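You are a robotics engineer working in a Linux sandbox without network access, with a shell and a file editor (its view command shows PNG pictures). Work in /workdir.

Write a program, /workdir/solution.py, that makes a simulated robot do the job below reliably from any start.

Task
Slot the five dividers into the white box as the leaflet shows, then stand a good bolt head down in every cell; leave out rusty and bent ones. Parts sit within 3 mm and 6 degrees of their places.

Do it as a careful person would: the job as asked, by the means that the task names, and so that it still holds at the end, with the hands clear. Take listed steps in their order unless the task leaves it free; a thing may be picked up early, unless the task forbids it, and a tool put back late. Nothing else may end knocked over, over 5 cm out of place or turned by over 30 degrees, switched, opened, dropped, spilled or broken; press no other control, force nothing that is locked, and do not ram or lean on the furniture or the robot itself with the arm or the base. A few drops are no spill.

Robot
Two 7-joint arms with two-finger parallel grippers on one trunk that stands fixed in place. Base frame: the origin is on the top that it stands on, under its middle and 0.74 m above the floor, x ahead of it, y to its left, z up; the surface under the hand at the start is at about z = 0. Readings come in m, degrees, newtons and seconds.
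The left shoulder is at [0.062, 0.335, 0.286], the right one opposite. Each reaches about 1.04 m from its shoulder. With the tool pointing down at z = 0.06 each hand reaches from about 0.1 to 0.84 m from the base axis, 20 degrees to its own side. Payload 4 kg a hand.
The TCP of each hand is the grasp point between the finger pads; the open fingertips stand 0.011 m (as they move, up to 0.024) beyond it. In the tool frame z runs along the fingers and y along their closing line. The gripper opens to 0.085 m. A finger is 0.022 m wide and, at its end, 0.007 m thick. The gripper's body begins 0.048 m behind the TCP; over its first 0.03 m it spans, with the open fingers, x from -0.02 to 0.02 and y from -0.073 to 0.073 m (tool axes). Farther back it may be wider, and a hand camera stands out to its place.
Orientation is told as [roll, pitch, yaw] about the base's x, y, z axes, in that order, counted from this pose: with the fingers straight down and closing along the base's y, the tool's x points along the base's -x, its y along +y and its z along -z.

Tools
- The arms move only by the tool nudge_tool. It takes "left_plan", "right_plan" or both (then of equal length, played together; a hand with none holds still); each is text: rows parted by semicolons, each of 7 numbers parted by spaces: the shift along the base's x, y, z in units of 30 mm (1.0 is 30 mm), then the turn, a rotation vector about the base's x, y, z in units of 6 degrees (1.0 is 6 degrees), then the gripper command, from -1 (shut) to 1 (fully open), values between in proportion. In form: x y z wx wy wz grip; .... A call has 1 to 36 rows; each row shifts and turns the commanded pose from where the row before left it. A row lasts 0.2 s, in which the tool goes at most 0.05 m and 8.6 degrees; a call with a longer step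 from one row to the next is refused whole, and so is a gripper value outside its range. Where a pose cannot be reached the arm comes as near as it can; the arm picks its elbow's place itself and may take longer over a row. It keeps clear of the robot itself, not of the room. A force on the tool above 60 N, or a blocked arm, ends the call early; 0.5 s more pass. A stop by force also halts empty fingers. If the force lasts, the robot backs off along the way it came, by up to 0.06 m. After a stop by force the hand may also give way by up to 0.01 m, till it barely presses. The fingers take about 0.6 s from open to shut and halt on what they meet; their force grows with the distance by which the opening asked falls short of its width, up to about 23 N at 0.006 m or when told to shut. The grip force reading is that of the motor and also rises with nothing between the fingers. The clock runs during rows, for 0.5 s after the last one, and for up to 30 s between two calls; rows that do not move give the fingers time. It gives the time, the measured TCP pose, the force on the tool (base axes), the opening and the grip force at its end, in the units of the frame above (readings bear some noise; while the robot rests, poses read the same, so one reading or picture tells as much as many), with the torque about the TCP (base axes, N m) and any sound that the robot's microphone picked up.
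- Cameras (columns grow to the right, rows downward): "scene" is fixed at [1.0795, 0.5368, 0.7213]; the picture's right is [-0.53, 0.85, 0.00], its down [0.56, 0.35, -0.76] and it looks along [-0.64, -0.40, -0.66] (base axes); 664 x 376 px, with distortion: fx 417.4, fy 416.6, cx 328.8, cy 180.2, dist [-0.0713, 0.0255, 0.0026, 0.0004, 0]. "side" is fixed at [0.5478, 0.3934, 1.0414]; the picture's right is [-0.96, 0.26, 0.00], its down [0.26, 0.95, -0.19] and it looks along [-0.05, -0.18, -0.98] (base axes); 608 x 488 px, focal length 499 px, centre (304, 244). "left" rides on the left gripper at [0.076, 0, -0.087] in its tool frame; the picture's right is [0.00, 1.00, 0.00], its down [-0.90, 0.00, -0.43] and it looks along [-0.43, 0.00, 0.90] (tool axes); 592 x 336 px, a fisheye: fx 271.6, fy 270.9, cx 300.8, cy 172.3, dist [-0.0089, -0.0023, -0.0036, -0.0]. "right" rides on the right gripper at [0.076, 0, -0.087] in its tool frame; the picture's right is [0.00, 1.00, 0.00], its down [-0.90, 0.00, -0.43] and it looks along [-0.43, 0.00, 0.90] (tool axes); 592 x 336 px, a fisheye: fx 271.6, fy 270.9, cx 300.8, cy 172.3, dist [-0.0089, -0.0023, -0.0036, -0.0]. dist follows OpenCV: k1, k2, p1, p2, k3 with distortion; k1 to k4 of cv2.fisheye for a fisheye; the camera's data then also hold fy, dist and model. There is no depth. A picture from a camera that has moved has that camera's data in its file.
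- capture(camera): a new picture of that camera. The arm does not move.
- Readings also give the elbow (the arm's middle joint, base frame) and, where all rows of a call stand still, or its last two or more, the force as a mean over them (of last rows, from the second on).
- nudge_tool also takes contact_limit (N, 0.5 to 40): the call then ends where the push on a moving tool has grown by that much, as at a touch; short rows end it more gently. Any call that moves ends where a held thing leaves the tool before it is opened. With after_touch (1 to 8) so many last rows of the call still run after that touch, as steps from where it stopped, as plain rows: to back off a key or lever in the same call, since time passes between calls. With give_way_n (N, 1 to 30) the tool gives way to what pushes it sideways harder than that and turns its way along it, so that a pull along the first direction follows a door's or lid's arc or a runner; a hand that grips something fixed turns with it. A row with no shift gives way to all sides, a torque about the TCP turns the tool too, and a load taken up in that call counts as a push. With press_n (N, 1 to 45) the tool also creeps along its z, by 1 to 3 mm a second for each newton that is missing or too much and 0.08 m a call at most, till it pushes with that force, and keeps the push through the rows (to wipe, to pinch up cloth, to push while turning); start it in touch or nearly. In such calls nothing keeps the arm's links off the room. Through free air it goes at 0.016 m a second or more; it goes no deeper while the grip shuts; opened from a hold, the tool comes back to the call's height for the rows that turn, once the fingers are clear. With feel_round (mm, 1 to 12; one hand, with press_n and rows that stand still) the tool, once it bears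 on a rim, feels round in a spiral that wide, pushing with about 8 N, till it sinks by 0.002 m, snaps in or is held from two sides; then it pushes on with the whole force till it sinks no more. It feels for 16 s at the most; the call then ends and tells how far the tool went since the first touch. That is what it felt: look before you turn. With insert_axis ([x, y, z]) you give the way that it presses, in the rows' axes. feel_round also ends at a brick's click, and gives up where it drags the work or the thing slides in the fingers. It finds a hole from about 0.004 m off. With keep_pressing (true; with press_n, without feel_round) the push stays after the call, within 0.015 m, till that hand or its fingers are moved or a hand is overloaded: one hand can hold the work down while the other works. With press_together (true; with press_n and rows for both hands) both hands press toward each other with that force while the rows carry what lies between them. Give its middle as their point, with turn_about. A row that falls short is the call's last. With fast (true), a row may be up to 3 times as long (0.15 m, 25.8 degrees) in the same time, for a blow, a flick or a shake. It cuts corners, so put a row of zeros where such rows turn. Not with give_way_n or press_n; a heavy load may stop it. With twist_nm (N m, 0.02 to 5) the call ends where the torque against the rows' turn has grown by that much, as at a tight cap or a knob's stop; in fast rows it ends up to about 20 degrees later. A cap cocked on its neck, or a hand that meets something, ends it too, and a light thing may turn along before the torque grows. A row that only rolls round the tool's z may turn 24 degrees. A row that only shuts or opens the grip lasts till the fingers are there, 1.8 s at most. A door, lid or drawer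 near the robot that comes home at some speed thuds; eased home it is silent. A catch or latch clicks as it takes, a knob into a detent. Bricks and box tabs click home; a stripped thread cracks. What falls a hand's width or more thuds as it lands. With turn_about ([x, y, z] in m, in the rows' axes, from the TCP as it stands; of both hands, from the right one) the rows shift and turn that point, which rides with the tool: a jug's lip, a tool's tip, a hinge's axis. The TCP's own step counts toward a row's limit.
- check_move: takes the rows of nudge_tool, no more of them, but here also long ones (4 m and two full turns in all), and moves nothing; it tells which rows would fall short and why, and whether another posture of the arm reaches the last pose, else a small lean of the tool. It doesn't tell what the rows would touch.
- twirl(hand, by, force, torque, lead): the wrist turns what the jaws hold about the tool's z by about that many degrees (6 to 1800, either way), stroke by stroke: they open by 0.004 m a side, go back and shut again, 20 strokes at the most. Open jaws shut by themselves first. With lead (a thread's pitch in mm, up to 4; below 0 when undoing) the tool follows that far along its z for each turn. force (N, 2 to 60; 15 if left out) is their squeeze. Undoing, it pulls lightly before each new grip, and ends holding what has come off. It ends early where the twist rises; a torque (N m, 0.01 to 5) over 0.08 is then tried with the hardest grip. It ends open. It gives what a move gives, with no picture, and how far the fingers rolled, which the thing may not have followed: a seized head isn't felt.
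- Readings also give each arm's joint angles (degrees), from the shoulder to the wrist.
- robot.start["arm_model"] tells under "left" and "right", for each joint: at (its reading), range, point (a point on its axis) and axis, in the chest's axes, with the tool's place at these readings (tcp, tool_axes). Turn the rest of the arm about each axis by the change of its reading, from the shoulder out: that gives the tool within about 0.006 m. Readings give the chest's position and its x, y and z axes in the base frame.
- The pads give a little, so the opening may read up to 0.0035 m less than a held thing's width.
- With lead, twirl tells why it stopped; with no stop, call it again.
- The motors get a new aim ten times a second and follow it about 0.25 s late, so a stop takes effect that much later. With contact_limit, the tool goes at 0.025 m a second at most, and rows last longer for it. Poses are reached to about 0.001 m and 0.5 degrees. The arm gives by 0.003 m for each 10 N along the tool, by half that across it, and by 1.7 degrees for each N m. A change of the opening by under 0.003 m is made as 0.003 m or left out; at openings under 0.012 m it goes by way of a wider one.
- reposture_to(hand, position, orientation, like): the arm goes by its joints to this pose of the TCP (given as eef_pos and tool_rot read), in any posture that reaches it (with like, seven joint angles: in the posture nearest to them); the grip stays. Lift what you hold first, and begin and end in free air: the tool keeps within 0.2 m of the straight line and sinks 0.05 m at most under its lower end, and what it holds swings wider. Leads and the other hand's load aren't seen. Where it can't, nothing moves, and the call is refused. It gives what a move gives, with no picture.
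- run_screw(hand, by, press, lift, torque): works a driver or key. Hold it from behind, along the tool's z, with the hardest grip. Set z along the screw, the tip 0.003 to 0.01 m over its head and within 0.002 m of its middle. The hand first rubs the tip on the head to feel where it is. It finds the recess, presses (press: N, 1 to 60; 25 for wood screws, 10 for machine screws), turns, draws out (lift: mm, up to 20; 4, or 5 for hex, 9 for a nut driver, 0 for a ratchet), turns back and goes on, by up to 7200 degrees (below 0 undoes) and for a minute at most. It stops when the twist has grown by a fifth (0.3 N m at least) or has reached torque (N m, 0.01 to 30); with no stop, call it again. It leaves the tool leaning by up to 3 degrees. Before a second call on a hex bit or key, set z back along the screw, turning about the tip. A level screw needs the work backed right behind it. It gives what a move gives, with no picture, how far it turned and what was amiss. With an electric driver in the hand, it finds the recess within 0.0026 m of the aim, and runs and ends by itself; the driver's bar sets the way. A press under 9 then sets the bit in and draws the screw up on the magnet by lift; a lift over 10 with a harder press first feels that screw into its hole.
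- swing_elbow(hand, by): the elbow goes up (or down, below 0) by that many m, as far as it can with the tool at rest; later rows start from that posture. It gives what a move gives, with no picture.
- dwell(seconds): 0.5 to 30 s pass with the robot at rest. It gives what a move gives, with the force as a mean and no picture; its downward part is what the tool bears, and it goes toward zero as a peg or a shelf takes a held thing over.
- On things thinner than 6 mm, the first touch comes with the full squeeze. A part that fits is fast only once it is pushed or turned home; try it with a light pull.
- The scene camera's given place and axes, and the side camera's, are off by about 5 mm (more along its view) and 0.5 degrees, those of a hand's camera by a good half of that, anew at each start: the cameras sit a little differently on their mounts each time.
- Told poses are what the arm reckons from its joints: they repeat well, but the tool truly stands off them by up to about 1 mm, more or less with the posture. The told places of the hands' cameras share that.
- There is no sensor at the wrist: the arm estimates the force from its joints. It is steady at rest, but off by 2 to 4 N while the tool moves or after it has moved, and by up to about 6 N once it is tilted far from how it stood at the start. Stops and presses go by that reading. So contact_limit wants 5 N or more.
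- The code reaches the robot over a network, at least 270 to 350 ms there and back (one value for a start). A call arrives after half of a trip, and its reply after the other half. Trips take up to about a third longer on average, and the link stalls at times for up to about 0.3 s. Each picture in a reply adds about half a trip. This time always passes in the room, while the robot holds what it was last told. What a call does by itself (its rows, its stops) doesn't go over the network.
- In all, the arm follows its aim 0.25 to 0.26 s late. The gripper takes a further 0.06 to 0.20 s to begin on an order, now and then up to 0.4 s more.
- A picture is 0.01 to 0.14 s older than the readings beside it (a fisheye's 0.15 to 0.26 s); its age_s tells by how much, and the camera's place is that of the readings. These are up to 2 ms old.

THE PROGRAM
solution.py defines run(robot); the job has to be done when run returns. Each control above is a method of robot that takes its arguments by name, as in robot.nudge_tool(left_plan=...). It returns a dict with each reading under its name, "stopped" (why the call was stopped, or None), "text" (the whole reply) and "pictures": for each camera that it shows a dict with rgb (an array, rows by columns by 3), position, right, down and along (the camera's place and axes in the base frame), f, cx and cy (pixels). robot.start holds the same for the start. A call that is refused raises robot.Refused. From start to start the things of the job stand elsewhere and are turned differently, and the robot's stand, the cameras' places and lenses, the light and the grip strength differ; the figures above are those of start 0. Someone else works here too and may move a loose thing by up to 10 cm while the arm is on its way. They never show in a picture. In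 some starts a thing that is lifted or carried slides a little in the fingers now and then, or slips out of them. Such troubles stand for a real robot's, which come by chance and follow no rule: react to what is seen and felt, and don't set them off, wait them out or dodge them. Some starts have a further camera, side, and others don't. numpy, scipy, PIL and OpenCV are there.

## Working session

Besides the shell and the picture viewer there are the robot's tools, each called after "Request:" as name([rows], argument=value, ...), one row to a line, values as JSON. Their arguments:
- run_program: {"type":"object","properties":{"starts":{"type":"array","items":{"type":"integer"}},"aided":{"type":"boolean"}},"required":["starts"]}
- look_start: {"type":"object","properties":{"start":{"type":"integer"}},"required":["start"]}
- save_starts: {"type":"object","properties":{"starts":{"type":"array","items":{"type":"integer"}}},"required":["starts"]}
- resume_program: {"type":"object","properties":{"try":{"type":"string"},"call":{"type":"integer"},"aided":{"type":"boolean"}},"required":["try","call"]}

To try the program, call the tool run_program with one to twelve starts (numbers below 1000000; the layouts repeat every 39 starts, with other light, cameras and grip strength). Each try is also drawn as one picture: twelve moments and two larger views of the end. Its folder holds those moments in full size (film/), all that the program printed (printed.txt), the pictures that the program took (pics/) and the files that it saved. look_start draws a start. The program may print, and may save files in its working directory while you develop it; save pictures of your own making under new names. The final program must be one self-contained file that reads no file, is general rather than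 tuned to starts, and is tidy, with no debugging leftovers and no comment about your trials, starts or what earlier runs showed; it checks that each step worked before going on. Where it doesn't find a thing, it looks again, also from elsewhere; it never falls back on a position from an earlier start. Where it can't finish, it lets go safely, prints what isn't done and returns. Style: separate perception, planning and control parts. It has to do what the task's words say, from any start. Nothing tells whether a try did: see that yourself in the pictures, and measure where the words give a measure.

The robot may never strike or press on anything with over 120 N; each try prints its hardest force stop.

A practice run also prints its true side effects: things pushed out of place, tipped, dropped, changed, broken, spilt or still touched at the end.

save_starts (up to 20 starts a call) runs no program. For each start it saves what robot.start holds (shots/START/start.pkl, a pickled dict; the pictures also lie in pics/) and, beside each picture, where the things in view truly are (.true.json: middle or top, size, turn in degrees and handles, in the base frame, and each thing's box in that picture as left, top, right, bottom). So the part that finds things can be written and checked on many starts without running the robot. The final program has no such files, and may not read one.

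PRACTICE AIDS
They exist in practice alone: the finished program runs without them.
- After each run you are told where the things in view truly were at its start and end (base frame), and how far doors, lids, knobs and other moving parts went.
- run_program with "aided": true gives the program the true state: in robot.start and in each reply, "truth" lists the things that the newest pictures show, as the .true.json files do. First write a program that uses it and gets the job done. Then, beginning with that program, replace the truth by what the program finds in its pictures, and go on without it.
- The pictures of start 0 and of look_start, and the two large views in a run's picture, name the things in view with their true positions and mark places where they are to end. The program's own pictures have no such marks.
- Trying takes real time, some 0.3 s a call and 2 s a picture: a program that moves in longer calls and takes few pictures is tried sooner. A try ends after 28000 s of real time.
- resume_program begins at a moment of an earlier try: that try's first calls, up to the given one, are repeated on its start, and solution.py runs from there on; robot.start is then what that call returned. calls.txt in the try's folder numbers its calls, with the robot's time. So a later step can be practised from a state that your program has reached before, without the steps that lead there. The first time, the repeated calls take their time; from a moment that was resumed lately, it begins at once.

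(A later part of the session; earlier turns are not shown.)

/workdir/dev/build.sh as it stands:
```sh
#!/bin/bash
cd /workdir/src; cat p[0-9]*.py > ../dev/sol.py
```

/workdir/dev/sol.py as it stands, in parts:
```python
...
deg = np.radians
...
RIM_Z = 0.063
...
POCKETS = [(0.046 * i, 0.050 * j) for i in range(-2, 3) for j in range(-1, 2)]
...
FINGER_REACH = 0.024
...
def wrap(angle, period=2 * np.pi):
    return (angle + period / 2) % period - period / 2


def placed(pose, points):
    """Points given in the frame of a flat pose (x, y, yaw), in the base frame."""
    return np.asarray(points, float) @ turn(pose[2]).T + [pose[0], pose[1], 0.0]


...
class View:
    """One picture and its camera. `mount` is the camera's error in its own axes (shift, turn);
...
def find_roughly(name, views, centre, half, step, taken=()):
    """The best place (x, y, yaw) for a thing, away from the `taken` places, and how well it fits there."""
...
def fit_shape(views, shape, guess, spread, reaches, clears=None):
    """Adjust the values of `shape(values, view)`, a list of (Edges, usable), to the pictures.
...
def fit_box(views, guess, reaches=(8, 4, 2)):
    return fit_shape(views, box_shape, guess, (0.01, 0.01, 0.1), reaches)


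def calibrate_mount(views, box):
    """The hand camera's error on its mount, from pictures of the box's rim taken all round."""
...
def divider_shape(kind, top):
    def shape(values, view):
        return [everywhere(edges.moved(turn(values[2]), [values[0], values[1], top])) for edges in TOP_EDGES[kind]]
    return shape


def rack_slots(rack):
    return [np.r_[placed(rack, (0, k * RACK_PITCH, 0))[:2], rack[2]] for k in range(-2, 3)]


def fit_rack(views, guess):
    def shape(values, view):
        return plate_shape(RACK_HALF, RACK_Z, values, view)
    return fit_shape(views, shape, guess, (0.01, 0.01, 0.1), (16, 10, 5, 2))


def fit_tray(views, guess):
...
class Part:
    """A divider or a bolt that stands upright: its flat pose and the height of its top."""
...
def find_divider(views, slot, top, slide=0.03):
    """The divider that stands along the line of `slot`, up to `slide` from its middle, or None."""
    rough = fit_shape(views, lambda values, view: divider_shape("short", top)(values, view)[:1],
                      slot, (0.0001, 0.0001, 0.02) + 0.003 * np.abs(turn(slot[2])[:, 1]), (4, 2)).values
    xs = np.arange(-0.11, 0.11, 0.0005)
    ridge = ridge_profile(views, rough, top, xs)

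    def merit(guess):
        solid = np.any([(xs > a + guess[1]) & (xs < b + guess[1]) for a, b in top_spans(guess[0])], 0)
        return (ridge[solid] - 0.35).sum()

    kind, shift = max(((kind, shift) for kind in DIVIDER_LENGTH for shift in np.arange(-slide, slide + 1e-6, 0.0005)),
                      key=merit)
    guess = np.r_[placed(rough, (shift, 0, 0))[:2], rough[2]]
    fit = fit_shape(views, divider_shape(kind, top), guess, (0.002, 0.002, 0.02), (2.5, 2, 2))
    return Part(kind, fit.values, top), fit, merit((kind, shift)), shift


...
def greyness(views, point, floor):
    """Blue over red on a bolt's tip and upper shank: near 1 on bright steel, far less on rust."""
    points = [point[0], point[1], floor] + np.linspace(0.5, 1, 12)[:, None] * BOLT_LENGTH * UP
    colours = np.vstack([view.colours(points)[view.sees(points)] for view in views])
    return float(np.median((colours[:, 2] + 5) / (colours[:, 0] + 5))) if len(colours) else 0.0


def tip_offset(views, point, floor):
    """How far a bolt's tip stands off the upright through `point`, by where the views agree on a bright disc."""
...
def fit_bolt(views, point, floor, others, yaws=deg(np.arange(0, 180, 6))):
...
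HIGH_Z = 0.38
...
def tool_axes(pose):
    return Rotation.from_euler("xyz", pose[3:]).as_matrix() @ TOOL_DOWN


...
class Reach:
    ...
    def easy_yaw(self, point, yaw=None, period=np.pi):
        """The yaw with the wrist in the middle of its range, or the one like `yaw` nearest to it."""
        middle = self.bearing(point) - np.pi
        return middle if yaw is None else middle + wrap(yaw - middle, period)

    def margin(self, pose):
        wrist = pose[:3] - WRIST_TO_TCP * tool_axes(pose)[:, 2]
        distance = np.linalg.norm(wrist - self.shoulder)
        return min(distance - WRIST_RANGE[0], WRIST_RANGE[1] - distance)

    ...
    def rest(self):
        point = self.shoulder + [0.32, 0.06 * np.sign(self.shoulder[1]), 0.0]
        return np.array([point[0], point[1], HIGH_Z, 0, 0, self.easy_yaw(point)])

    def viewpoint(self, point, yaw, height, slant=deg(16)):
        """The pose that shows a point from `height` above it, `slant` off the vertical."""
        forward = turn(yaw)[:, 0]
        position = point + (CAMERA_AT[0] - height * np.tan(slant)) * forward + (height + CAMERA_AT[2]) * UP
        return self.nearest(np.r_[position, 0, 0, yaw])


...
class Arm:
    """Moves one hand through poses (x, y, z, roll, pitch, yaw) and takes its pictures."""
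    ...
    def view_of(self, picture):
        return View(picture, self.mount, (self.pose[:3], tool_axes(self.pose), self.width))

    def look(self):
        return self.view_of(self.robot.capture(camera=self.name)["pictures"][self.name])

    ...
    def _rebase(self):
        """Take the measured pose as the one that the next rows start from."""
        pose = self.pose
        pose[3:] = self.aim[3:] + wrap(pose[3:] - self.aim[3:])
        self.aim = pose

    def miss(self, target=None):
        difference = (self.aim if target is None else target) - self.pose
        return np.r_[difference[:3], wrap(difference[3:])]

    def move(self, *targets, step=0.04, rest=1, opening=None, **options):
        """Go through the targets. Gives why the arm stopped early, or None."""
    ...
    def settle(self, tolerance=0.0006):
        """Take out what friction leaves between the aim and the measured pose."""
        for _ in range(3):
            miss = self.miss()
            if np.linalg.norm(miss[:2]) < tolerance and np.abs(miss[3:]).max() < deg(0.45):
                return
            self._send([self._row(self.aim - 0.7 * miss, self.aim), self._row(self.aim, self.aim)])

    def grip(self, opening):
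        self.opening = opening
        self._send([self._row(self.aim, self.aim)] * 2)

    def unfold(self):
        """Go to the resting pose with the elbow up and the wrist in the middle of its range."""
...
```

```bash
cd /workdir; cat src/p4_plan.py src/p5_arm.py; cat dev/x_survey.py dev/dbg.py dev/logs.py dev/cam.py dev/m.py dev/truth.py
```

```text
# ======================================================================================
# Planning
# ======================================================================================

HIGH_Z = 0.38
WRIST_TO_TCP = 0.31
WRIST_RANGE = (0.262, 0.714)


def tool_axes(pose):
    return Rotation.from_euler("xyz", pose[3:]).as_matrix() @ TOOL_DOWN


def glide(start, end, step):
    """Poses, one a row, that lead from start to end and ease in and out."""
    change = end - start
    rows = max(np.linalg.norm(change[:3]) / step, np.abs(change[3:]).sum() / deg(8))
    weights = np.ones(max(1, int(np.ceil(rows))))
    if rows > 1.5:
        weights = np.r_[0.5, weights[1:], 0.5]
    return [start + share * change for share in np.cumsum(weights) / weights.sum()]


class Reach:
    """Where an arm can hold its hand with the fingers pointing more or less down."""

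    def __init__(self, shoulder):
        self.shoulder = shoulder

    def bearing(self, point):
        return np.arctan2(point[1] - self.shoulder[1], point[0] - self.shoulder[0])

    def easy_yaw(self, point, yaw=None, period=np.pi):
        """The yaw with the wrist in the middle of its range, or the one like `yaw` nearest to it."""
        middle = self.bearing(point) - np.pi
        return middle if yaw is None else middle + wrap(yaw - middle, period)

    def margin(self, pose):
        wrist = pose[:3] - WRIST_TO_TCP * tool_axes(pose)[:, 2]
        distance = np.linalg.norm(wrist - self.shoulder)
        return min(distance - WRIST_RANGE[0], WRIST_RANGE[1] - distance)

    def nearest(self, pose):
        """The pose, shifted toward or away from the shoulder as far as it takes to reach it."""
        outward = np.r_[turn(self.bearing(pose))[:, 0], 0, 0, 0]
        shifts = sorted(np.arange(-0.5, 0.3, 0.005), key=abs)
        return next((pose + s * outward for s in shifts if self.margin(pose + s * outward) >= 0), pose)

    def rest(self):
        point = self.shoulder + [0.32, 0.06 * np.sign(self.shoulder[1]), 0.0]
        return np.array([point[0], point[1], HIGH_Z, 0, 0, self.easy_yaw(point)])

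    def viewpoint(self, point, yaw, height, slant=deg(16)):
        """The pose that shows a point from `height` above it, `slant` off the vertical."""
        forward = turn(yaw)[:, 0]
        position = point + (CAMERA_AT[0] - height * np.tan(slant)) * forward + (height + CAMERA_AT[2]) * UP
        return self.nearest(np.r_[position, 0, 0, yaw])


# ======================================================================================
# Control: one arm
# ======================================================================================

class Trouble(Exception):
    """A step did not work."""


class Arm:
    """Moves one hand through poses (x, y, z, roll, pitch, yaw) and takes its pictures."""

    def __init__(self, robot, name):
        self.robot, self.name = robot, name
        model = robot.start["arm_model"][name]
        self.reach = Reach(np.add(robot.start["chest position"], model["point"][1]))
        self.sense = np.sign(model["axis"][0][2])
        self.reading = robot.start
        self.aim = self.pose
        self.opening = FULL_OPENING
        self.mount = np.zeros(6)
        self.calibrated = False

    @property
    def pose(self):
        return np.r_[self.reading[self.name + "_eef_pos"], deg(self.reading[self.name + "_tool_rot"])]

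    @property
    def width(self):
        return self.reading[self.name + "_grip_width"]

    @property
    def force(self):
        return np.array(self.reading[self.name + "_wrist_force"])

    def view_of(self, picture):
        return View(picture, self.mount, (self.pose[:3], tool_axes(self.pose), self.width))

    def look(self):
        return self.view_of(self.robot.capture(camera=self.name)["pictures"][self.name])

    def _row(self, start, end):
        spin = Rotation.from_matrix(tool_axes(end) @ tool_axes(start).T).as_rotvec(degrees=True)
        numbers = [*(end[:3] - start[:3]) / 0.03, *spin / 6, 2 * self.opening / FULL_OPENING - 1]
        return " ".join(f"{n:.4f}" for n in numbers)

    def _send(self, rows, **options):
        for first in range(0, len(rows), 36):
            plan = {self.name + "_plan": ";".join(rows[first:first + 36])}
            self.reading = self.robot.nudge_tool(**plan, **options)
            if self.reading["stopped"]:
                break
        return self.reading["stopped"]

    def _rebase(self):
        """Take the measured pose as the one that the next rows start from."""
        pose = self.pose
        pose[3:] = self.aim[3:] + wrap(pose[3:] - self.aim[3:])
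        self.aim = pose

    def miss(self, target=None):
        difference = (self.aim if target is None else target) - self.pose
        return np.r_[difference[:3], wrap(difference[3:])]

    def move(self, *targets, step=0.04, rest=1, opening=None, **options):
        """Go through the targets. Gives why the arm stopped early, or None."""
        if opening is not None:
            self.opening = opening
        poses = [self.aim]
        for target in targets:
            poses += glide(poses[-1], np.array(target, float), step)
        poses += [poses[-1]] * rest
        stopped = self._send([self._row(a, b) for a, b in zip(poses, poses[1:])], **options)
        self.aim = poses[-1]
        if stopped:
            nearest = min(poses, key=lambda p: np.linalg.norm(self.miss(p) * [1, 1, 1, 0.1, 0.1, 0.1]))
            self.aim = nearest
            self._rebase()
        elif np.linalg.norm(self.miss()[:3]) > 0.004 or np.abs(self.miss()[3:]).max() > deg(2):
            self._rebase()
        return stopped

    def settle(self, tolerance=0.0006):
        """Take out what friction leaves between the aim and the measured pose."""
        for _ in range(3):
            miss = self.miss()
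            if np.linalg.norm(miss[:2]) < tolerance and np.abs(miss[3:]).max() < deg(0.45):
                return
            self._send([self._row(self.aim - 0.7 * miss, self.aim), self._row(self.aim, self.aim)])

    def grip(self, opening):
        self.opening = opening
        self._send([self._row(self.aim, self.aim)] * 2)

    def unfold(self):
        """Go to the resting pose with the elbow up and the wrist in the middle of its range."""
        self.move(np.r_[self.aim[:2], max(self.aim[2], HIGH_Z), self.aim[3:]])
        rest = self.reach.rest()
        like = [self.sense * np.degrees(self.reach.bearing(rest)), 10, 0, 85, 0, 85, 0]
        self.reading = self.robot.reposture_to(hand=self.name, position=rest[:3].tolist(),
                                               orientation=np.degrees(wrap(rest[3:])).tolist(), like=like)
        self.aim = rest
        self._rebase()


def run(robot):
    arms={n:Arm(robot,n) for n in('left','right')}
    views=[arms[c].view_of(p) if c in arms else View(p) for c,p in robot.start['pictures'].items() if c!='side']
    f={}
    for n in('box','tray','rack'):
        f[n],q=find_roughly(n,views,(0.5,0),(0.4,0.45),0.003,list(f.values()))
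    print({k:v.round(3).tolist() for k,v in f.items()})
    for a in arms.values():
        a.unfold(); print(a.name,a.reading[a.name+'_joint angles'],a.reading['clock'],a.reading['stopped'])
    a=min(arms.values(),key=lambda a:max(np.linalg.norm(f[n][:2]-a.reach.shoulder[:2]) for n in('box','rack')))
    def go(a,p):
        s=a.move(p,rest=2); 
        if s or np.abs(a.miss(p)[:3]).max()>0.002: print('go',p.round(3),s,a.miss(p).round(4),a.reading[a.name+'_joint angles'])
    def calib(a):
        b=np.r_[f['box'][:2],RIM_Z]; vs=[]
        p=a.reach.viewpoint(b,a.reach.easy_yaw(b,f['box'][2]+np.pi/2),HIGH_Z+0.087-RIM_Z); go(a,p); a.look()
        for psi,h in((-110,0.18),(-40,0.25),(40,0.16),(110,0.2)):
            go(a,a.reach.viewpoint(b,a.reach.easy_yaw(b)+deg(psi),h)); vs.append(a.look())
        fit=calibrate_mount(vs,f['box']); a.mount=fit.values[3:]; f['box']=fit.values[:3]
        print(a.name,'cal',fit.values[:3].round(4),(a.mount[:3]*1e3).round(1),np.degrees(a.mount[3:]).round(2),fit.shares.round(2))
        for v in vs: print('   ',((fit_box([v],f['box']).values-f['box'])*[1e3,1e3,57.3]).round(2),end='')
        print()
    calib(a)
    r=np.r_[f['rack'][:2],0.06]
    for dy in(0,np.pi/2):
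        go(a,a.reach.viewpoint(r,a.reach.easy_yaw(r,f['rack'][2]+dy),0.19)); a.look()
    b=min(arms.values(),key=lambda a:np.abs(np.linalg.norm(f['tray'][:2]-a.reach.shoulder[:2])-0.47))
    if b is not a:
        p=a.aim.copy(); p[2]=HIGH_Z; a.move(a.reach.nearest(p),a.reach.rest()); a=b; calib(a)
    t=np.r_[f['tray'][:2],0.05]
    for dy in(0,np.pi/2):
        go(a,a.reach.viewpoint(t,a.reach.easy_yaw(t,f['tray'][2]+dy),0.24)); a.look()
    for k in (0,7,14):
        t=placed(f['tray'],[*POCKETS[k],0.125])
        go(a,a.reach.nearest(np.r_[t,0,0,a.reach.easy_yaw(t,f['tray'][2]+np.pi/2)])); a.look()


# ---- development only
import pickle as _pickle, time as _time
class _Tap:
    def __init__(s, robot):
        s._r = robot; s.start = robot.start; s.log = [('start', {}, robot.start)]
    def __getattr__(s, n):
        f = getattr(s._r, n)
        if not callable(f) or n == 'Refused': return f
        def call(**k):
            out = f(**k); s.log.append((n, k, out)); return out
        return call
_run = run
def run(robot):
    tap = _Tap(robot)
    try:
        _run(tap)
    finally:
        _pickle.dump(tap.log, open('log.pkl', 'wb'))
import pickle,numpy as np,cv2,glob
import sol as S
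from cam import save
def load(run):
    return pickle.load(open(glob.glob(f'/workdir/runs/{run}/log.pkl')[0],'rb'))
def shots(log):
    """list of (call index, camera, picture, pose6, width)"""
    out=[];last={'left':log[0][2],'right':log[0][2]}
    for i,(n,k,r) in enumerate(log):
        if n=='capture':
            c=k['camera']
            if c in last:
                q=last[c]; out.append((i,c,r['pictures'][c],np.r_[q[c+'_eef_pos'],np.radians(q[c+'_tool_rot'])],q[c+'_grip_width']))
            else: out.append((i,c,r['pictures'][c],None,None))
        elif 'left_eef_pos' in r: last={'left':r,'right':r}
    return out
def view(sh,mount=None):
    i,c,p,pose,w=sh
    return S.View(p,mount,None if pose is None else (pose[:3],S.tool_axes(pose),w))
def draw(v,shape=None,sc=2,clear=None,crop=None):
    im=v.rgb.copy(); cl=v.clear if clear is None else clear
    im[~cl]=im[~cl]*0.6+np.array([0,0,90])
    im=cv2.resize(im.clip(0,255).astype(np.uint8),None,fx=sc,fy=sc,interpolation=cv2.INTER_CUBIC)
    for e,u in shape or []:
        px,ac,sight,found=S.trace_edges(v,e,u,2.0,clear); p=v.project(e.points)
        hit=found&(np.abs(((p-px)*ac).sum(1))<1)
        for q,s,h in zip(p,sight,hit):
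            if s: cv2.circle(im,tuple(np.round(((q+.5)*sc-.5)*4).astype(int)),4,(0,255,0) if h else (255,0,0),-1,shift=2)
    if crop is not None:
        c=((v.project(np.array(crop[0]))+.5)*sc).astype(int); h=crop[1]*sc
        im=cv2.copyMakeBorder(im,h,h,h,h,0)[max(0,c[1]):c[1]+2*h,max(0,c[0]):c[0]+2*h]
    return im
def survey(run):
    sh=shots(load(run)); out=[]; 
    def cal(part):
        vs=[view(s) for s in part]; c=np.mean([v.hand[0][:2] for v in vs],0)
        b,q=S.find_roughly('box',vs[:2],c,(0.06,0.06),0.003)
        return S.calibrate_mount(vs,b).values
    x=cal(sh[1:5]); d={'box':x[:3],'high':view(sh[0],x[3:]),'rack':[view(s,x[3:]) for s in sh[5:7]]}
    if len(sh)>12: x=cal(sh[8:12])
    d['tray']=[view(s,x[3:]) for s in sh[-5:-3]]; d['bolt']=[view(s,x[3:]) for s in sh[-3:]]
    return d
import numpy as np, json, cv2, pickle
from scipy.spatial.transform import Rotation as Rot
def loadpic(path):
    d=json.load(open(path.replace('.png','.json')))
    d['rgb']=cv2.imread(path)[:,:,::-1].copy()
    return d
class Cam:
    def __init__(s,p,corr=None):
        s.p=p; s.rgb=p['rgb']; s.C=np.array(p['position'],float)
        R=np.array([p['right'],p['down'],p['along']],float).T
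        U,_,V=np.linalg.svd(R); s.R=U@V
        if corr is not None:
            s.C=s.C+s.R@corr[:3]; s.R=s.R@Rot.from_rotvec(corr[3:]).as_matrix()
        s.f=np.array([p['f'],p.get('fy',p['f'])]); s.c=np.array([p['cx'],p['cy']])
        s.model=p.get('model'); s.k=np.array(p.get('dist',[0]*5),float)
    def proj(s,X):
        q=(np.asarray(X,float)-s.C)@s.R
        x,y,z=q[...,0],q[...,1],q[...,2]
        if s.model=='fisheye':
            r=np.hypot(x,y)+1e-12; t=np.arctan2(r,z); t2=t*t; k=s.k
            g=t*(1+t2*(k[0]+t2*(k[1]+t2*(k[2]+t2*k[3]))))/r
            u,v=x*g,y*g
        else:
            x=x/z;y=y/z;r2=x*x+y*y;k=s.k
            g=1+r2*(k[0]+r2*(k[1]+r2*k[4]))
            u=x*g+2*k[2]*x*y+k[3]*(r2+2*x*x); v=y*g+k[2]*(r2+2*y*y)+2*k[3]*x*y
        return np.stack([u,v],-1)*s.f+s.c
    def ray(s,uv):
        m=(np.asarray(uv,float)-s.c)/s.f
        if s.model=='fisheye':
            rd=np.linalg.norm(m,axis=-1,keepdims=True)+1e-12;t=rd.copy();k=s.k
            for _ in range(10):
                t2=t*t;t=rd/(1+t2*(k[0]+t2*(k[1]+t2*(k[2]+t2*k[3]))))
            q=np.concatenate([m/rd*np.sin(t),np.cos(t)],-1)
        else:
            K=np.array([[s.f[0],0,s.c[0]],[0,s.f[1],s.c[1]],[0,0,1]])
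            m=cv2.undistortPoints(np.asarray(uv,float).reshape(-1,1,2),K,s.k).reshape(m.shape)
            q=np.concatenate([m,np.ones_like(m[...,:1])],-1)
        return q@s.R.T
    def onz(s,uv,z):
        d=s.ray(uv); return s.C+d*((z-s.C[2])/d[...,2:3])
    def plane(s,o,a,b,na,nb,res,interp=cv2.INTER_CUBIC):
        i,j=np.meshgrid((np.arange(na)-(na-1)/2)*res,(np.arange(nb)-(nb-1)/2)*res)
        X=np.array(o)+i[...,None]*np.array(a)+j[...,None]*np.array(b)
        uv=s.proj(X).astype(np.float32)
        return cv2.remap(s.rgb,uv[...,0],uv[...,1],interp)
def grid(im,res,step=0.01):
    im=im.copy();h,w=im.shape[:2]
    for k in range(-40,41):
        u=int(round((w-1)/2+k*step/res));v=int(round((h-1)/2+k*step/res))
        if 0<=u<w:
            cv2.line(im,(u,0),(u,10),(0,255,0));cv2.putText(im,str(int(round(k*step*1000))),(u-10,22),0,0.35,(0,255,0))
        if 0<=v<h:
            cv2.line(im,(0,v),(10,v),(0,255,0));cv2.putText(im,str(int(round(-k*step*1000))),(12,v+4),0,0.35,(0,255,0))
        for l in range(-40,41):
            v=int(round((h-1)/2+l*step/res))
            if 0<=u<w and 0<=v<h: cv2.circle(im,(u,v),1,(0,255,255),-1)
    return im
def save(name,ims,cols=None):
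    if not isinstance(ims,list): ims=[ims]
    cols=cols or len(ims)
    ims=[np.dstack([i]*3) if i.ndim==2 else i for i in ims]
    H=max(i.shape[0] for i in ims);W=max(i.shape[1] for i in ims)
    ims=[cv2.copyMakeBorder(np.ascontiguousarray(i),0,H-i.shape[0],0,W-i.shape[1],0) for i in ims]
    while len(ims)%cols: ims.append(ims[0]*0)
    cv2.imwrite('/workdir/view/'+name,np.vstack([np.hstack(ims[i:i+cols]) for i in range(0,len(ims),cols)])[:,:,::-1])
import sys,cv2,numpy as np
# usage: m.py out scale cols files...
out,sc,cols=sys.argv[1],float(sys.argv[2]),int(sys.argv[3])
ims=[]
for f in sys.argv[4:]:
    im=cv2.imread(f); im=cv2.resize(im,None,fx=sc,fy=sc,interpolation=cv2.INTER_CUBIC if sc>1 else cv2.INTER_AREA)
    cv2.putText(im,f.split('/')[-1],(5,18),0,0.6,(0,255,0),2); ims.append(im)
H=max(i.shape[0] for i in ims);W=max(i.shape[1] for i in ims)
ims=[cv2.copyMakeBorder(i,0,H-i.shape[0],0,W-i.shape[1],0) for i in ims]
while len(ims)%cols: ims.append(ims[0]*0)
cv2.imwrite(out,np.vstack([np.hstack(ims[i:i+cols]) for i in range(0,len(ims),cols)]))
import json,glob,pickle,numpy as np
from scipy.spatial.transform import Rotation
def truth(s):
    th={}
    for f in glob.glob(f'/workdir/shots/{s}/pics/*.true.json'):
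        for t in json.load(open(f))['things']: th[(t['name'],tuple(t['centre']))]=t
    dv=[t for t in th.values() if 'divider' in t['name']]; bo=[t for t in th.values() if 'bolt' in t['name']]
    return dv,bo
def startviews(S,s):
    d=pickle.load(open(f'/workdir/shots/{s}/start.pkl','rb')); out={}
    for c,p in d['pictures'].items():
        hand=None
        if c in('left','right'):
            hand=(np.array(d[c+'_eef_pos']),Rotation.from_euler('xyz',d[c+'_tool_rot'],degrees=True).as_matrix()@S.TOOL_DOWN,d[c+'_grip_width'])
        out[c]=S.View(p,hand=hand)
    return out
```

View /workdir/start0/pics/000_scene.png

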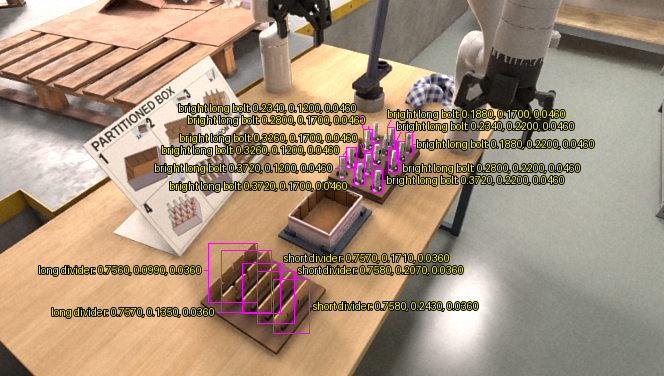

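```bash
cd /workdir; ls runs runs/005_start0 runs/005_start0/*/ | head -80; ls view; cat dev/t9.py; cat runs/005_start0/calls.txt | head -40
```

```text
runs:
003_start0
004_start0
005_start0
005_start1
005_start10
005_start11
005_start34

runs/005_start0:
calls.txt
film
film.png
log.pkl
pics
printed.txt
solution.py

runs/005_start0/film/:
00_0s.png
01_13s.png
02_22s.png
03_29s.png
04_37s.png
05_46s.png
06_66s.png
07_74s.png
08_84s.png
09_91s.png
10_96s.png
11_97s.png

runs/005_start0/pics/:
000_left.json
000_left.png
000_right.json
000_right.png
000_scene.json
000_scene.png
000_side.json
000_side.png
008_left.json
008_left.png
011_left.json
011_left.png
013_left.json
013_left.png
016_left.json
016_left.png
018_left.json
018_left.png
021_left.json
021_left.png
023_left.json
023_left.png
027_right.json
027_right.png
030_right.json
030_right.png
032_right.json
032_right.png
035_right.json
035_right.png
037_right.json
037_right.png
040_right.json
040_right.png
042_right.json
042_right.png
045_right.json
045_right.png
047_right.json
047_right.png
050_right.json
050_right.png
a.png
b.png
from logs import *
from truth import truth
import time
D=pickle.load(open('D.pkl','rb')); ims=[]
np.set_printoptions(precision=2,suppress=True,linewidth=200)
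for s,d in D.items():
    dv,bo=truth(s)
    f,q=S.find_roughly('tray',[d['high']],(0.5,0),(0.4,0.45),0.003,[d['box']])
    tr=S.fit_tray(d['tray'],f).values
    P=[S.placed(tr,(*p,0)) for p in S.POCKETS]
    print(s,'grey',np.array([S.greyness(d['tray'],p,0.012) for p in P]))
    print('  tip',np.array([np.linalg.norm(S.tip_offset(d['tray'],p,0.012))*1e3 for p in P]))
    for k,v in zip((0,7,14),d['bolt']):
        t0=time.time(); fit=S.fit_bolt([v],P[k],0.012,P)
        t=min(bo,key=lambda t:np.linalg.norm(np.array(t['centre'][:2])-P[k][:2]))
        print('   ',k,(fit.values[:2]-P[k][:2])*1e3,(fit.values[:2]-t['centre'][:2])*1e3,np.degrees(S.wrap(fit.values[2]-np.radians(t['yaw']),np.pi)).round(1),fit.values[3:]*1e3,fit.shares,fit.counts,round(time.time()-t0,2))
        ims.append(draw(v,S.standing_bolt_shape(0.012)(fit.values,v),4,S.clear_of_bolts(v,P[k],P,0.012),crop=([*P[k][:2],0.05],45)))
save('a.png',ims,5)
1 4.6 s nudge_tool
2 13.1 s reposture_to
3 14.4 s nudge_tool
4 22.2 s reposture_to
5 26.3 s nudge_tool
6 26.6 s capture
7 29.4 s nudge_tool
8 29.8 s capture
9 33.3 s nudge_tool
10 33.6 s capture
11 37.2 s nudge_tool
12 37.6 s capture
13 41.1 s nudge_tool
14 41.4 s capture
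15 45.6 s nudge_tool
16 46.0 s capture
17 50.0 s nudge_tool
18 50.4 s capture
19 55.8 s nudge_tool
20 59.9 s nudge_tool
21 60.2 s capture
22 65.9 s nudge_tool
23 66.3 s capture
24 69.7 s nudge_tool
25 70.1 s capture
26 73.9 s nudge_tool
27 74.3 s capture
28 77.7 s nudge_tool
29 78.1 s capture
30 83.9 s nudge_tool
31 84.3 s capture
32 88.3 s nudge_tool
33 88.7 s capture
34 91.2 s nudge_tool
35 91.6 s capture
36 93.8 s nudge_tool
37 94.2 s capture
38 96.4 s nudge_tool
39 96.8 s capture
```

```bash
cd /workdir; python3 - <<'E'
import re
p='src/p3_parts.py'; s=open(p).read()
s=s.replace('''    fit = fit_shape(views, divider_shape(kind, top), guess, (0.002, 0.002, 0.02), (2.5, 2, 2))
    return Part(kind, fit.values, top), fit, merit((kind, shift)), shift
''','''    return Part(kind, guess, top) if merit((kind, shift)) > 35 else None
''')
open(p,'w').write(s)
p='src/p5_arm.py'; s=open(p).read()
s=s.replace('''        if stopped:
            nearest = min(poses, key=lambda p: np.linalg.norm(self.miss(p) * [1, 1, 1, 0.1, 0.1, 0.1]))
            self.aim = nearest
            self._rebase()
''','''        if stopped:
            self.aim = min(poses, key=lambda p: np.linalg.norm(self.miss(p) * [1, 1, 1, 0.1, 0.1, 0.1]))
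            self._rebase()
''')
open(p,'w').write(s)
E
cat > dev/x_first.py <<'E'

GRIP_DEPTH = {"long": 0.014, "short": 0.014, "bolt": 0.015}
def hold(part, yaw, pitch, lift=0.0):
    pose = np.array([0, 0, 0, 0, pitch, yaw], float)
    d = GRIP_DEPTH[part.kind]
    pose[:3] = np.r_[part.pose[:2], part.top - d / 2 + lift] + (d / 2 - FINGER_REACH) * tool_axes(pose)[:, 2]
    return pose
def raised(p, h): return p + [0, 0, h, 0, 0, 0]
def best_hold(reach, part, pitch, lift):
    off = np.pi / 2 if part.kind == 'bolt' else 0
    y = reach.easy_yaw(part.pose, part.pose[2] + off); mid = reach.easy_yaw(part.pose)
    c = [hold(part, y, pitch)] + [hold(part, a, pitch) for a in (y - np.pi, y + np.pi) if abs(a - mid) < deg(125)]
    m = [min(reach.margin(p), reach.margin(raised(p, lift))) for p in c]
    k = next((i for i in range(len(c)) if m[i] >= 0), int(np.argmax(m)))
    return c[k], m[k]
def plan(arms, cur, part, seat):
    best = None
    for pitch in deg([0, 5, -5, 10, -10, 15, -15, 20, -20] if part.kind != 'bolt' else [0]):
        for a in sorted(arms, key=lambda a: a is not cur):
            (p, m), (q, n) = (best_hold(a.reach, t, pitch, 0.08) for t in (part, seat))
            if min(m, n) >= 0: return a, pitch
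            if best is None or min(m, n) > best[0]: best = (min(m, n), a, pitch)
    return best[1:]
LOG = open('log.txt', 'w')
def say(*a):
    print(*[np.round(x, 4) if isinstance(x, (np.ndarray, float)) else x for x in a], file=LOG, flush=True)
MM=np.array([1e3,1e3,1e3,57.3,57.3,57.3]); M3=np.array([1e3,1e3,57.3])
def run(robot):
    np.set_printoptions(suppress=True,linewidth=200)
    arms={n:Arm(robot,n) for n in('left','right')}
    views=[arms[c].view_of(p) if c in arms else View(p) for c,p in robot.start['pictures'].items() if c!='side']
    f={}
    for n in('box','tray','rack'):
        f[n],q=find_roughly(n,views,(0.5,0),(0.4,0.45),0.003,list(f.values()))
    for a in arms.values(): a.unfold()
    st={'a':None}
    def go(*p,**k):
        a=st['a']; s=a.move(*p,**k)
        if s: say('STOP',s,a.pose,a.force)
        return s
    def use(a):
        if st['a'] is a: return a
        if st['a']:
            b=st['a']; p=b.aim.copy(); p[2]=HIGH_Z; b.move(b.reach.nearest(p),b.reach.rest())
        st['a']=a
        b=np.r_[f['box'][:2],RIM_Z]; vs=[]
        go(a.reach.viewpoint(b,a.reach.easy_yaw(b,f['box'][2]+np.pi/2),HIGH_Z+0.087-RIM_Z))
        if a.calibrated: return a
        for psi,h in((-110,0.18),(-40,0.25),(40,0.16),(110,0.2)):
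            go(a.reach.viewpoint(b,a.reach.easy_yaw(b)+deg(psi),h),rest=2); vs.append(a.look())
        fit=calibrate_mount(vs,f['box']); a.mount=fit.values[3:]; f['box']=fit.values[:3]; a.calibrated=True
        say(a.name,'cal',fit.values,fit.shares)
        return a
    def pair(point,yaw,h):
        a=st['a']; vs=[]
        for y in sorted([a.reach.easy_yaw(point,yaw+d) for d in (0,np.pi/2)],key=lambda y:abs(y-a.aim[5])):
            go(a.reach.viewpoint(point,y,h),rest=2); vs.append(a.look())
        return vs
    a=use(min(arms.values(),key=lambda a:max(np.linalg.norm(f[n][:2]-a.reach.shoulder[:2]) for n in('box','rack'))))
    vs=pair(np.r_[f['rack'][:2],0.06],f['rack'][2],0.19)
    fit=fit_rack(vs,f['rack']); f['rack']=fit.values; say('rack',fit.values,fit.shares)
    parts=[find_divider(vs,s,0.06) for s in rack_slots(f['rack'])]; say(parts)
    def seat(kind,x,y,yaw,top): return Part(kind,np.r_[placed(f['box'],(x,y,0))[:2],f['box'][2]+yaw],top)
    def deliver(a,spec,pitch,rise,release):
        p,_=best_hold(a.reach,seat(*spec),pitch,0.08)
        go(raised(p,rise),rest=2); v=a.look()
        fit=fit_box([v],f['box'],(6,3,2)); say(' box',(fit.values-f['box'])*M3,fit.shares,fit.counts,'w',a.width,'call',len(robot.log)-1)
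        f['box']=fit.values
        q=hold(seat(*spec),a.aim[5]+wrap(seat(*spec).pose[2]+(np.pi/2 if spec[0]=='bolt' else 0)-a.aim[5],np.pi),pitch)
        go(raised(q,0.054),step=0.02); m=a.miss()*MM; a.settle(); say(' over',m.round(1),(a.miss()*MM).round(1),a.force)
        s=go(raised(q,0.0005),step=0.01,contact_limit=10); say(' down',(a.miss(q)*MM).round(1),a.force,a.width)
        a.look()
        a.grip(release); say(' open',a.width,a.force)
        go(raised(q,0.075),rest=2); a.look()
    for spec in [('long',0,y,0,0.061) for y in(-0.0165,0.0165)]+[('short',x,0,np.pi/2,0.061) for x in(0,-0.033,0.033)]:
        part=next(p for p in parts if p and p.kind==spec[0]); parts=[p for p in parts if p is not part]
        a,pitch=plan(arms.values(),a,part,seat(*spec)); use(a)
        p,m=best_hold(a.reach,part,pitch,0.08); say(spec,a.name,np.degrees(pitch),m)
        go(raised(p,0.075),rest=2,opening=0.025); v=a.look()
        n=find_divider([v],part.pose,0.06); say(' seen',None if n is None else (n.kind,((n.pose-part.pose)*M3).round(1)),'call',len(robot.log)-1)
        go(raised(p,0.02)); a.settle()
        go(p,step=0.01,contact_limit=10); say(' at',(a.miss(p)*MM).round(1),a.force)
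        a.grip(0); say(' grip',a.width,a.reading[a.name+'_finger_force'],a.force,(a.miss(p)*MM).round(1)); a.look()
        go(raised(p,0.02),raised(p,0.075),step=0.02,rest=2); say(' up',a.width,a.force); a.look()
        deliver(a,spec,pitch,0.072,0.014)
    go(raised(a.aim,0.03))
    b=min(arms.values(),key=lambda a:max(0,abs(np.linalg.norm(f['tray'][:2]-a.reach.shoulder[:2])-0.47)-0.2*(a is st['a']))); a=use(b)
    vs=pair(np.r_[f['tray'][:2],0.05],f['tray'][2],0.24)
    fit=fit_tray(vs,f['tray']); f['tray']=fit.values; say('tray',fit.values,fit.shares)
    P=[placed(f['tray'],(*p,0)) for p in POCKETS]
    good=[p for p in P if greyness(vs,p,0.012)>0.8 and np.linalg.norm(tip_offset(vs,p,0.012))<0.005]; say('good',len(good))
    cells=[(x,y) for x in(-0.0495,-0.0165,0.0165,0.0495) for y in(-0.033,0,0.033)]
    good.sort(key=lambda p:np.linalg.norm(p[:2]-f['box'][:2])); cells.sort(key=lambda c:-np.linalg.norm(placed(f['box'],(*c,0))[:2]-f['tray'][:2]))
    for g,c in zip(good,cells):
        spec=('bolt',*c,0,0.081); part=Part('bolt',np.r_[g[:2],f['tray'][2]],0.08)
        a,pitch=plan(arms.values(),a,part,seat(*spec)); use(a)
        p,m=best_hold(a.reach,part,pitch,0.08); say(spec,a.name,m)
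        go(raised(p,0.075),raised(p,0.036),rest=2,opening=0.03); v=a.look()
        fit=fit_bolt([v],g,0.012,P); say(' seen',(fit.values[:2]-g[:2])*1e3,np.degrees(wrap(fit.values[2]-f['tray'][2],np.pi)),fit.values[3:]*1e3,fit.shares,'call',len(robot.log)-1)
        P=[q for q in P if q is not g]
        part=Part('bolt',fit.values[:3],0.08); p=hold(part,a.aim[5]+wrap(part.pose[2]+np.pi/2-a.aim[5],np.pi),0)
        go(raised(p,0.02)); a.settle()
        go(p,step=0.01,contact_limit=10); say(' at',(a.miss(p)*MM).round(1),a.force)
        a.grip(0); say(' grip',a.width,a.reading[a.name+'_finger_force'],a.force,(a.miss(p)*MM).round(1))
        go(raised(p,0.02),raised(p,0.083),step=0.02,rest=0); say(' up',a.width,a.force)
        deliver(a,spec,pitch,0.082,0.022)
    pair(np.r_[f['box'][:2],0.06],f['box'][2],0.2)
    p=a.aim.copy(); p[2]=HIGH_Z; a.move(a.reach.nearest(p),a.reach.rest())
E
dev/build.sh; cd dev; cat sol.py x_first.py dbg.py > ../solution.py; python3 -c "import ast;ast.parse(open('../solution.py').read())"
```

```text
(no output)
```

Request:
run_program(starts=[0])

```text
start 0: the program ran to its end; ended at 540 s after 302 calls; force stops 0; side effects: none; picture: runs/006_start0/film.png
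truly, at the start (base frame, m): short divider middle [0.758, 0.243, 0.036], turned 179.0 degrees; short divider middle [0.758, 0.207, 0.036], turned 179.0 degrees; short divider middle [0.757, 0.171, 0.036], turned 179.0 degrees; long divider middle [0.757, 0.135, 0.036], turned 179.0 degrees; long divider middle [0.756, 0.099, 0.036], turned 179.0 degrees; bright long bolt middle [0.372, 0.22, 0.046], turned 169.0 degrees; bright long bolt middle [0.28, 0.22, 0.046], turned 162.0 degrees; bright long bolt middle [0.234, 0.22, 0.046], turned 170.0 degrees; bright long bolt middle [0.188, 0.22, 0.046], turned -168.0 degrees; bright long bolt middle [0.372, 0.17, 0.046], turned 167.0 degrees; bright long bolt middle [0.326, 0.17, 0.046], turned -170.0 degrees; bright long bolt middle [0.28, 0.17, 0.046], turned 169.0 degrees; bright long bolt middle [0.188, 0.17, 0.046], turned -179.0 degrees; bright long bolt middle [0.372, 0.12, 0.046], turned -161.0 degrees; bright long bolt middle [0.326, 0.12, 0.046], turned 155.0 degrees; bright long bolt middle [0.234, 0.12, 0.046], turned 161.0 degrees
truly, at the end (base frame, m): short divider middle [0.559, 0.171, 0.038], turned 90.0 degrees; short divider middle [0.492, 0.171, 0.038], turned 90.0 degrees; short divider middle [0.526, 0.171, 0.038], turned 90.0 degrees; long divider middle [0.526, 0.187, 0.038], turned 180.0 degrees; long divider middle [0.526, 0.154, 0.038], turned 180.0 degrees; bright long bolt middle [0.575, 0.138, 0.048], turned 180.0 degrees; bright long bolt middle [0.509, 0.204, 0.048], turned 180.0 degrees; bright long bolt middle [0.51, 0.136, 0.048], turned 180.0 degrees; bright long bolt middle [0.476, 0.136, 0.048], turned 180.0 degrees; bright long bolt middle [0.575, 0.204, 0.048], turned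 -180.0 degrees; bright long bolt middle [0.542, 0.204, 0.048], turned -180.0 degrees; bright long bolt middle [0.543, 0.171, 0.048], turned 180.0 degrees; bright long bolt middle [0.475, 0.202, 0.048], turned 179.0 degrees; bright long bolt middle [0.575, 0.17, 0.048], turned -180.0 degrees; bright long bolt middle [0.542, 0.139, 0.048], turned -180.0 degrees; bright long bolt middle [0.509, 0.17, 0.048], turned 180.0 degrees
```

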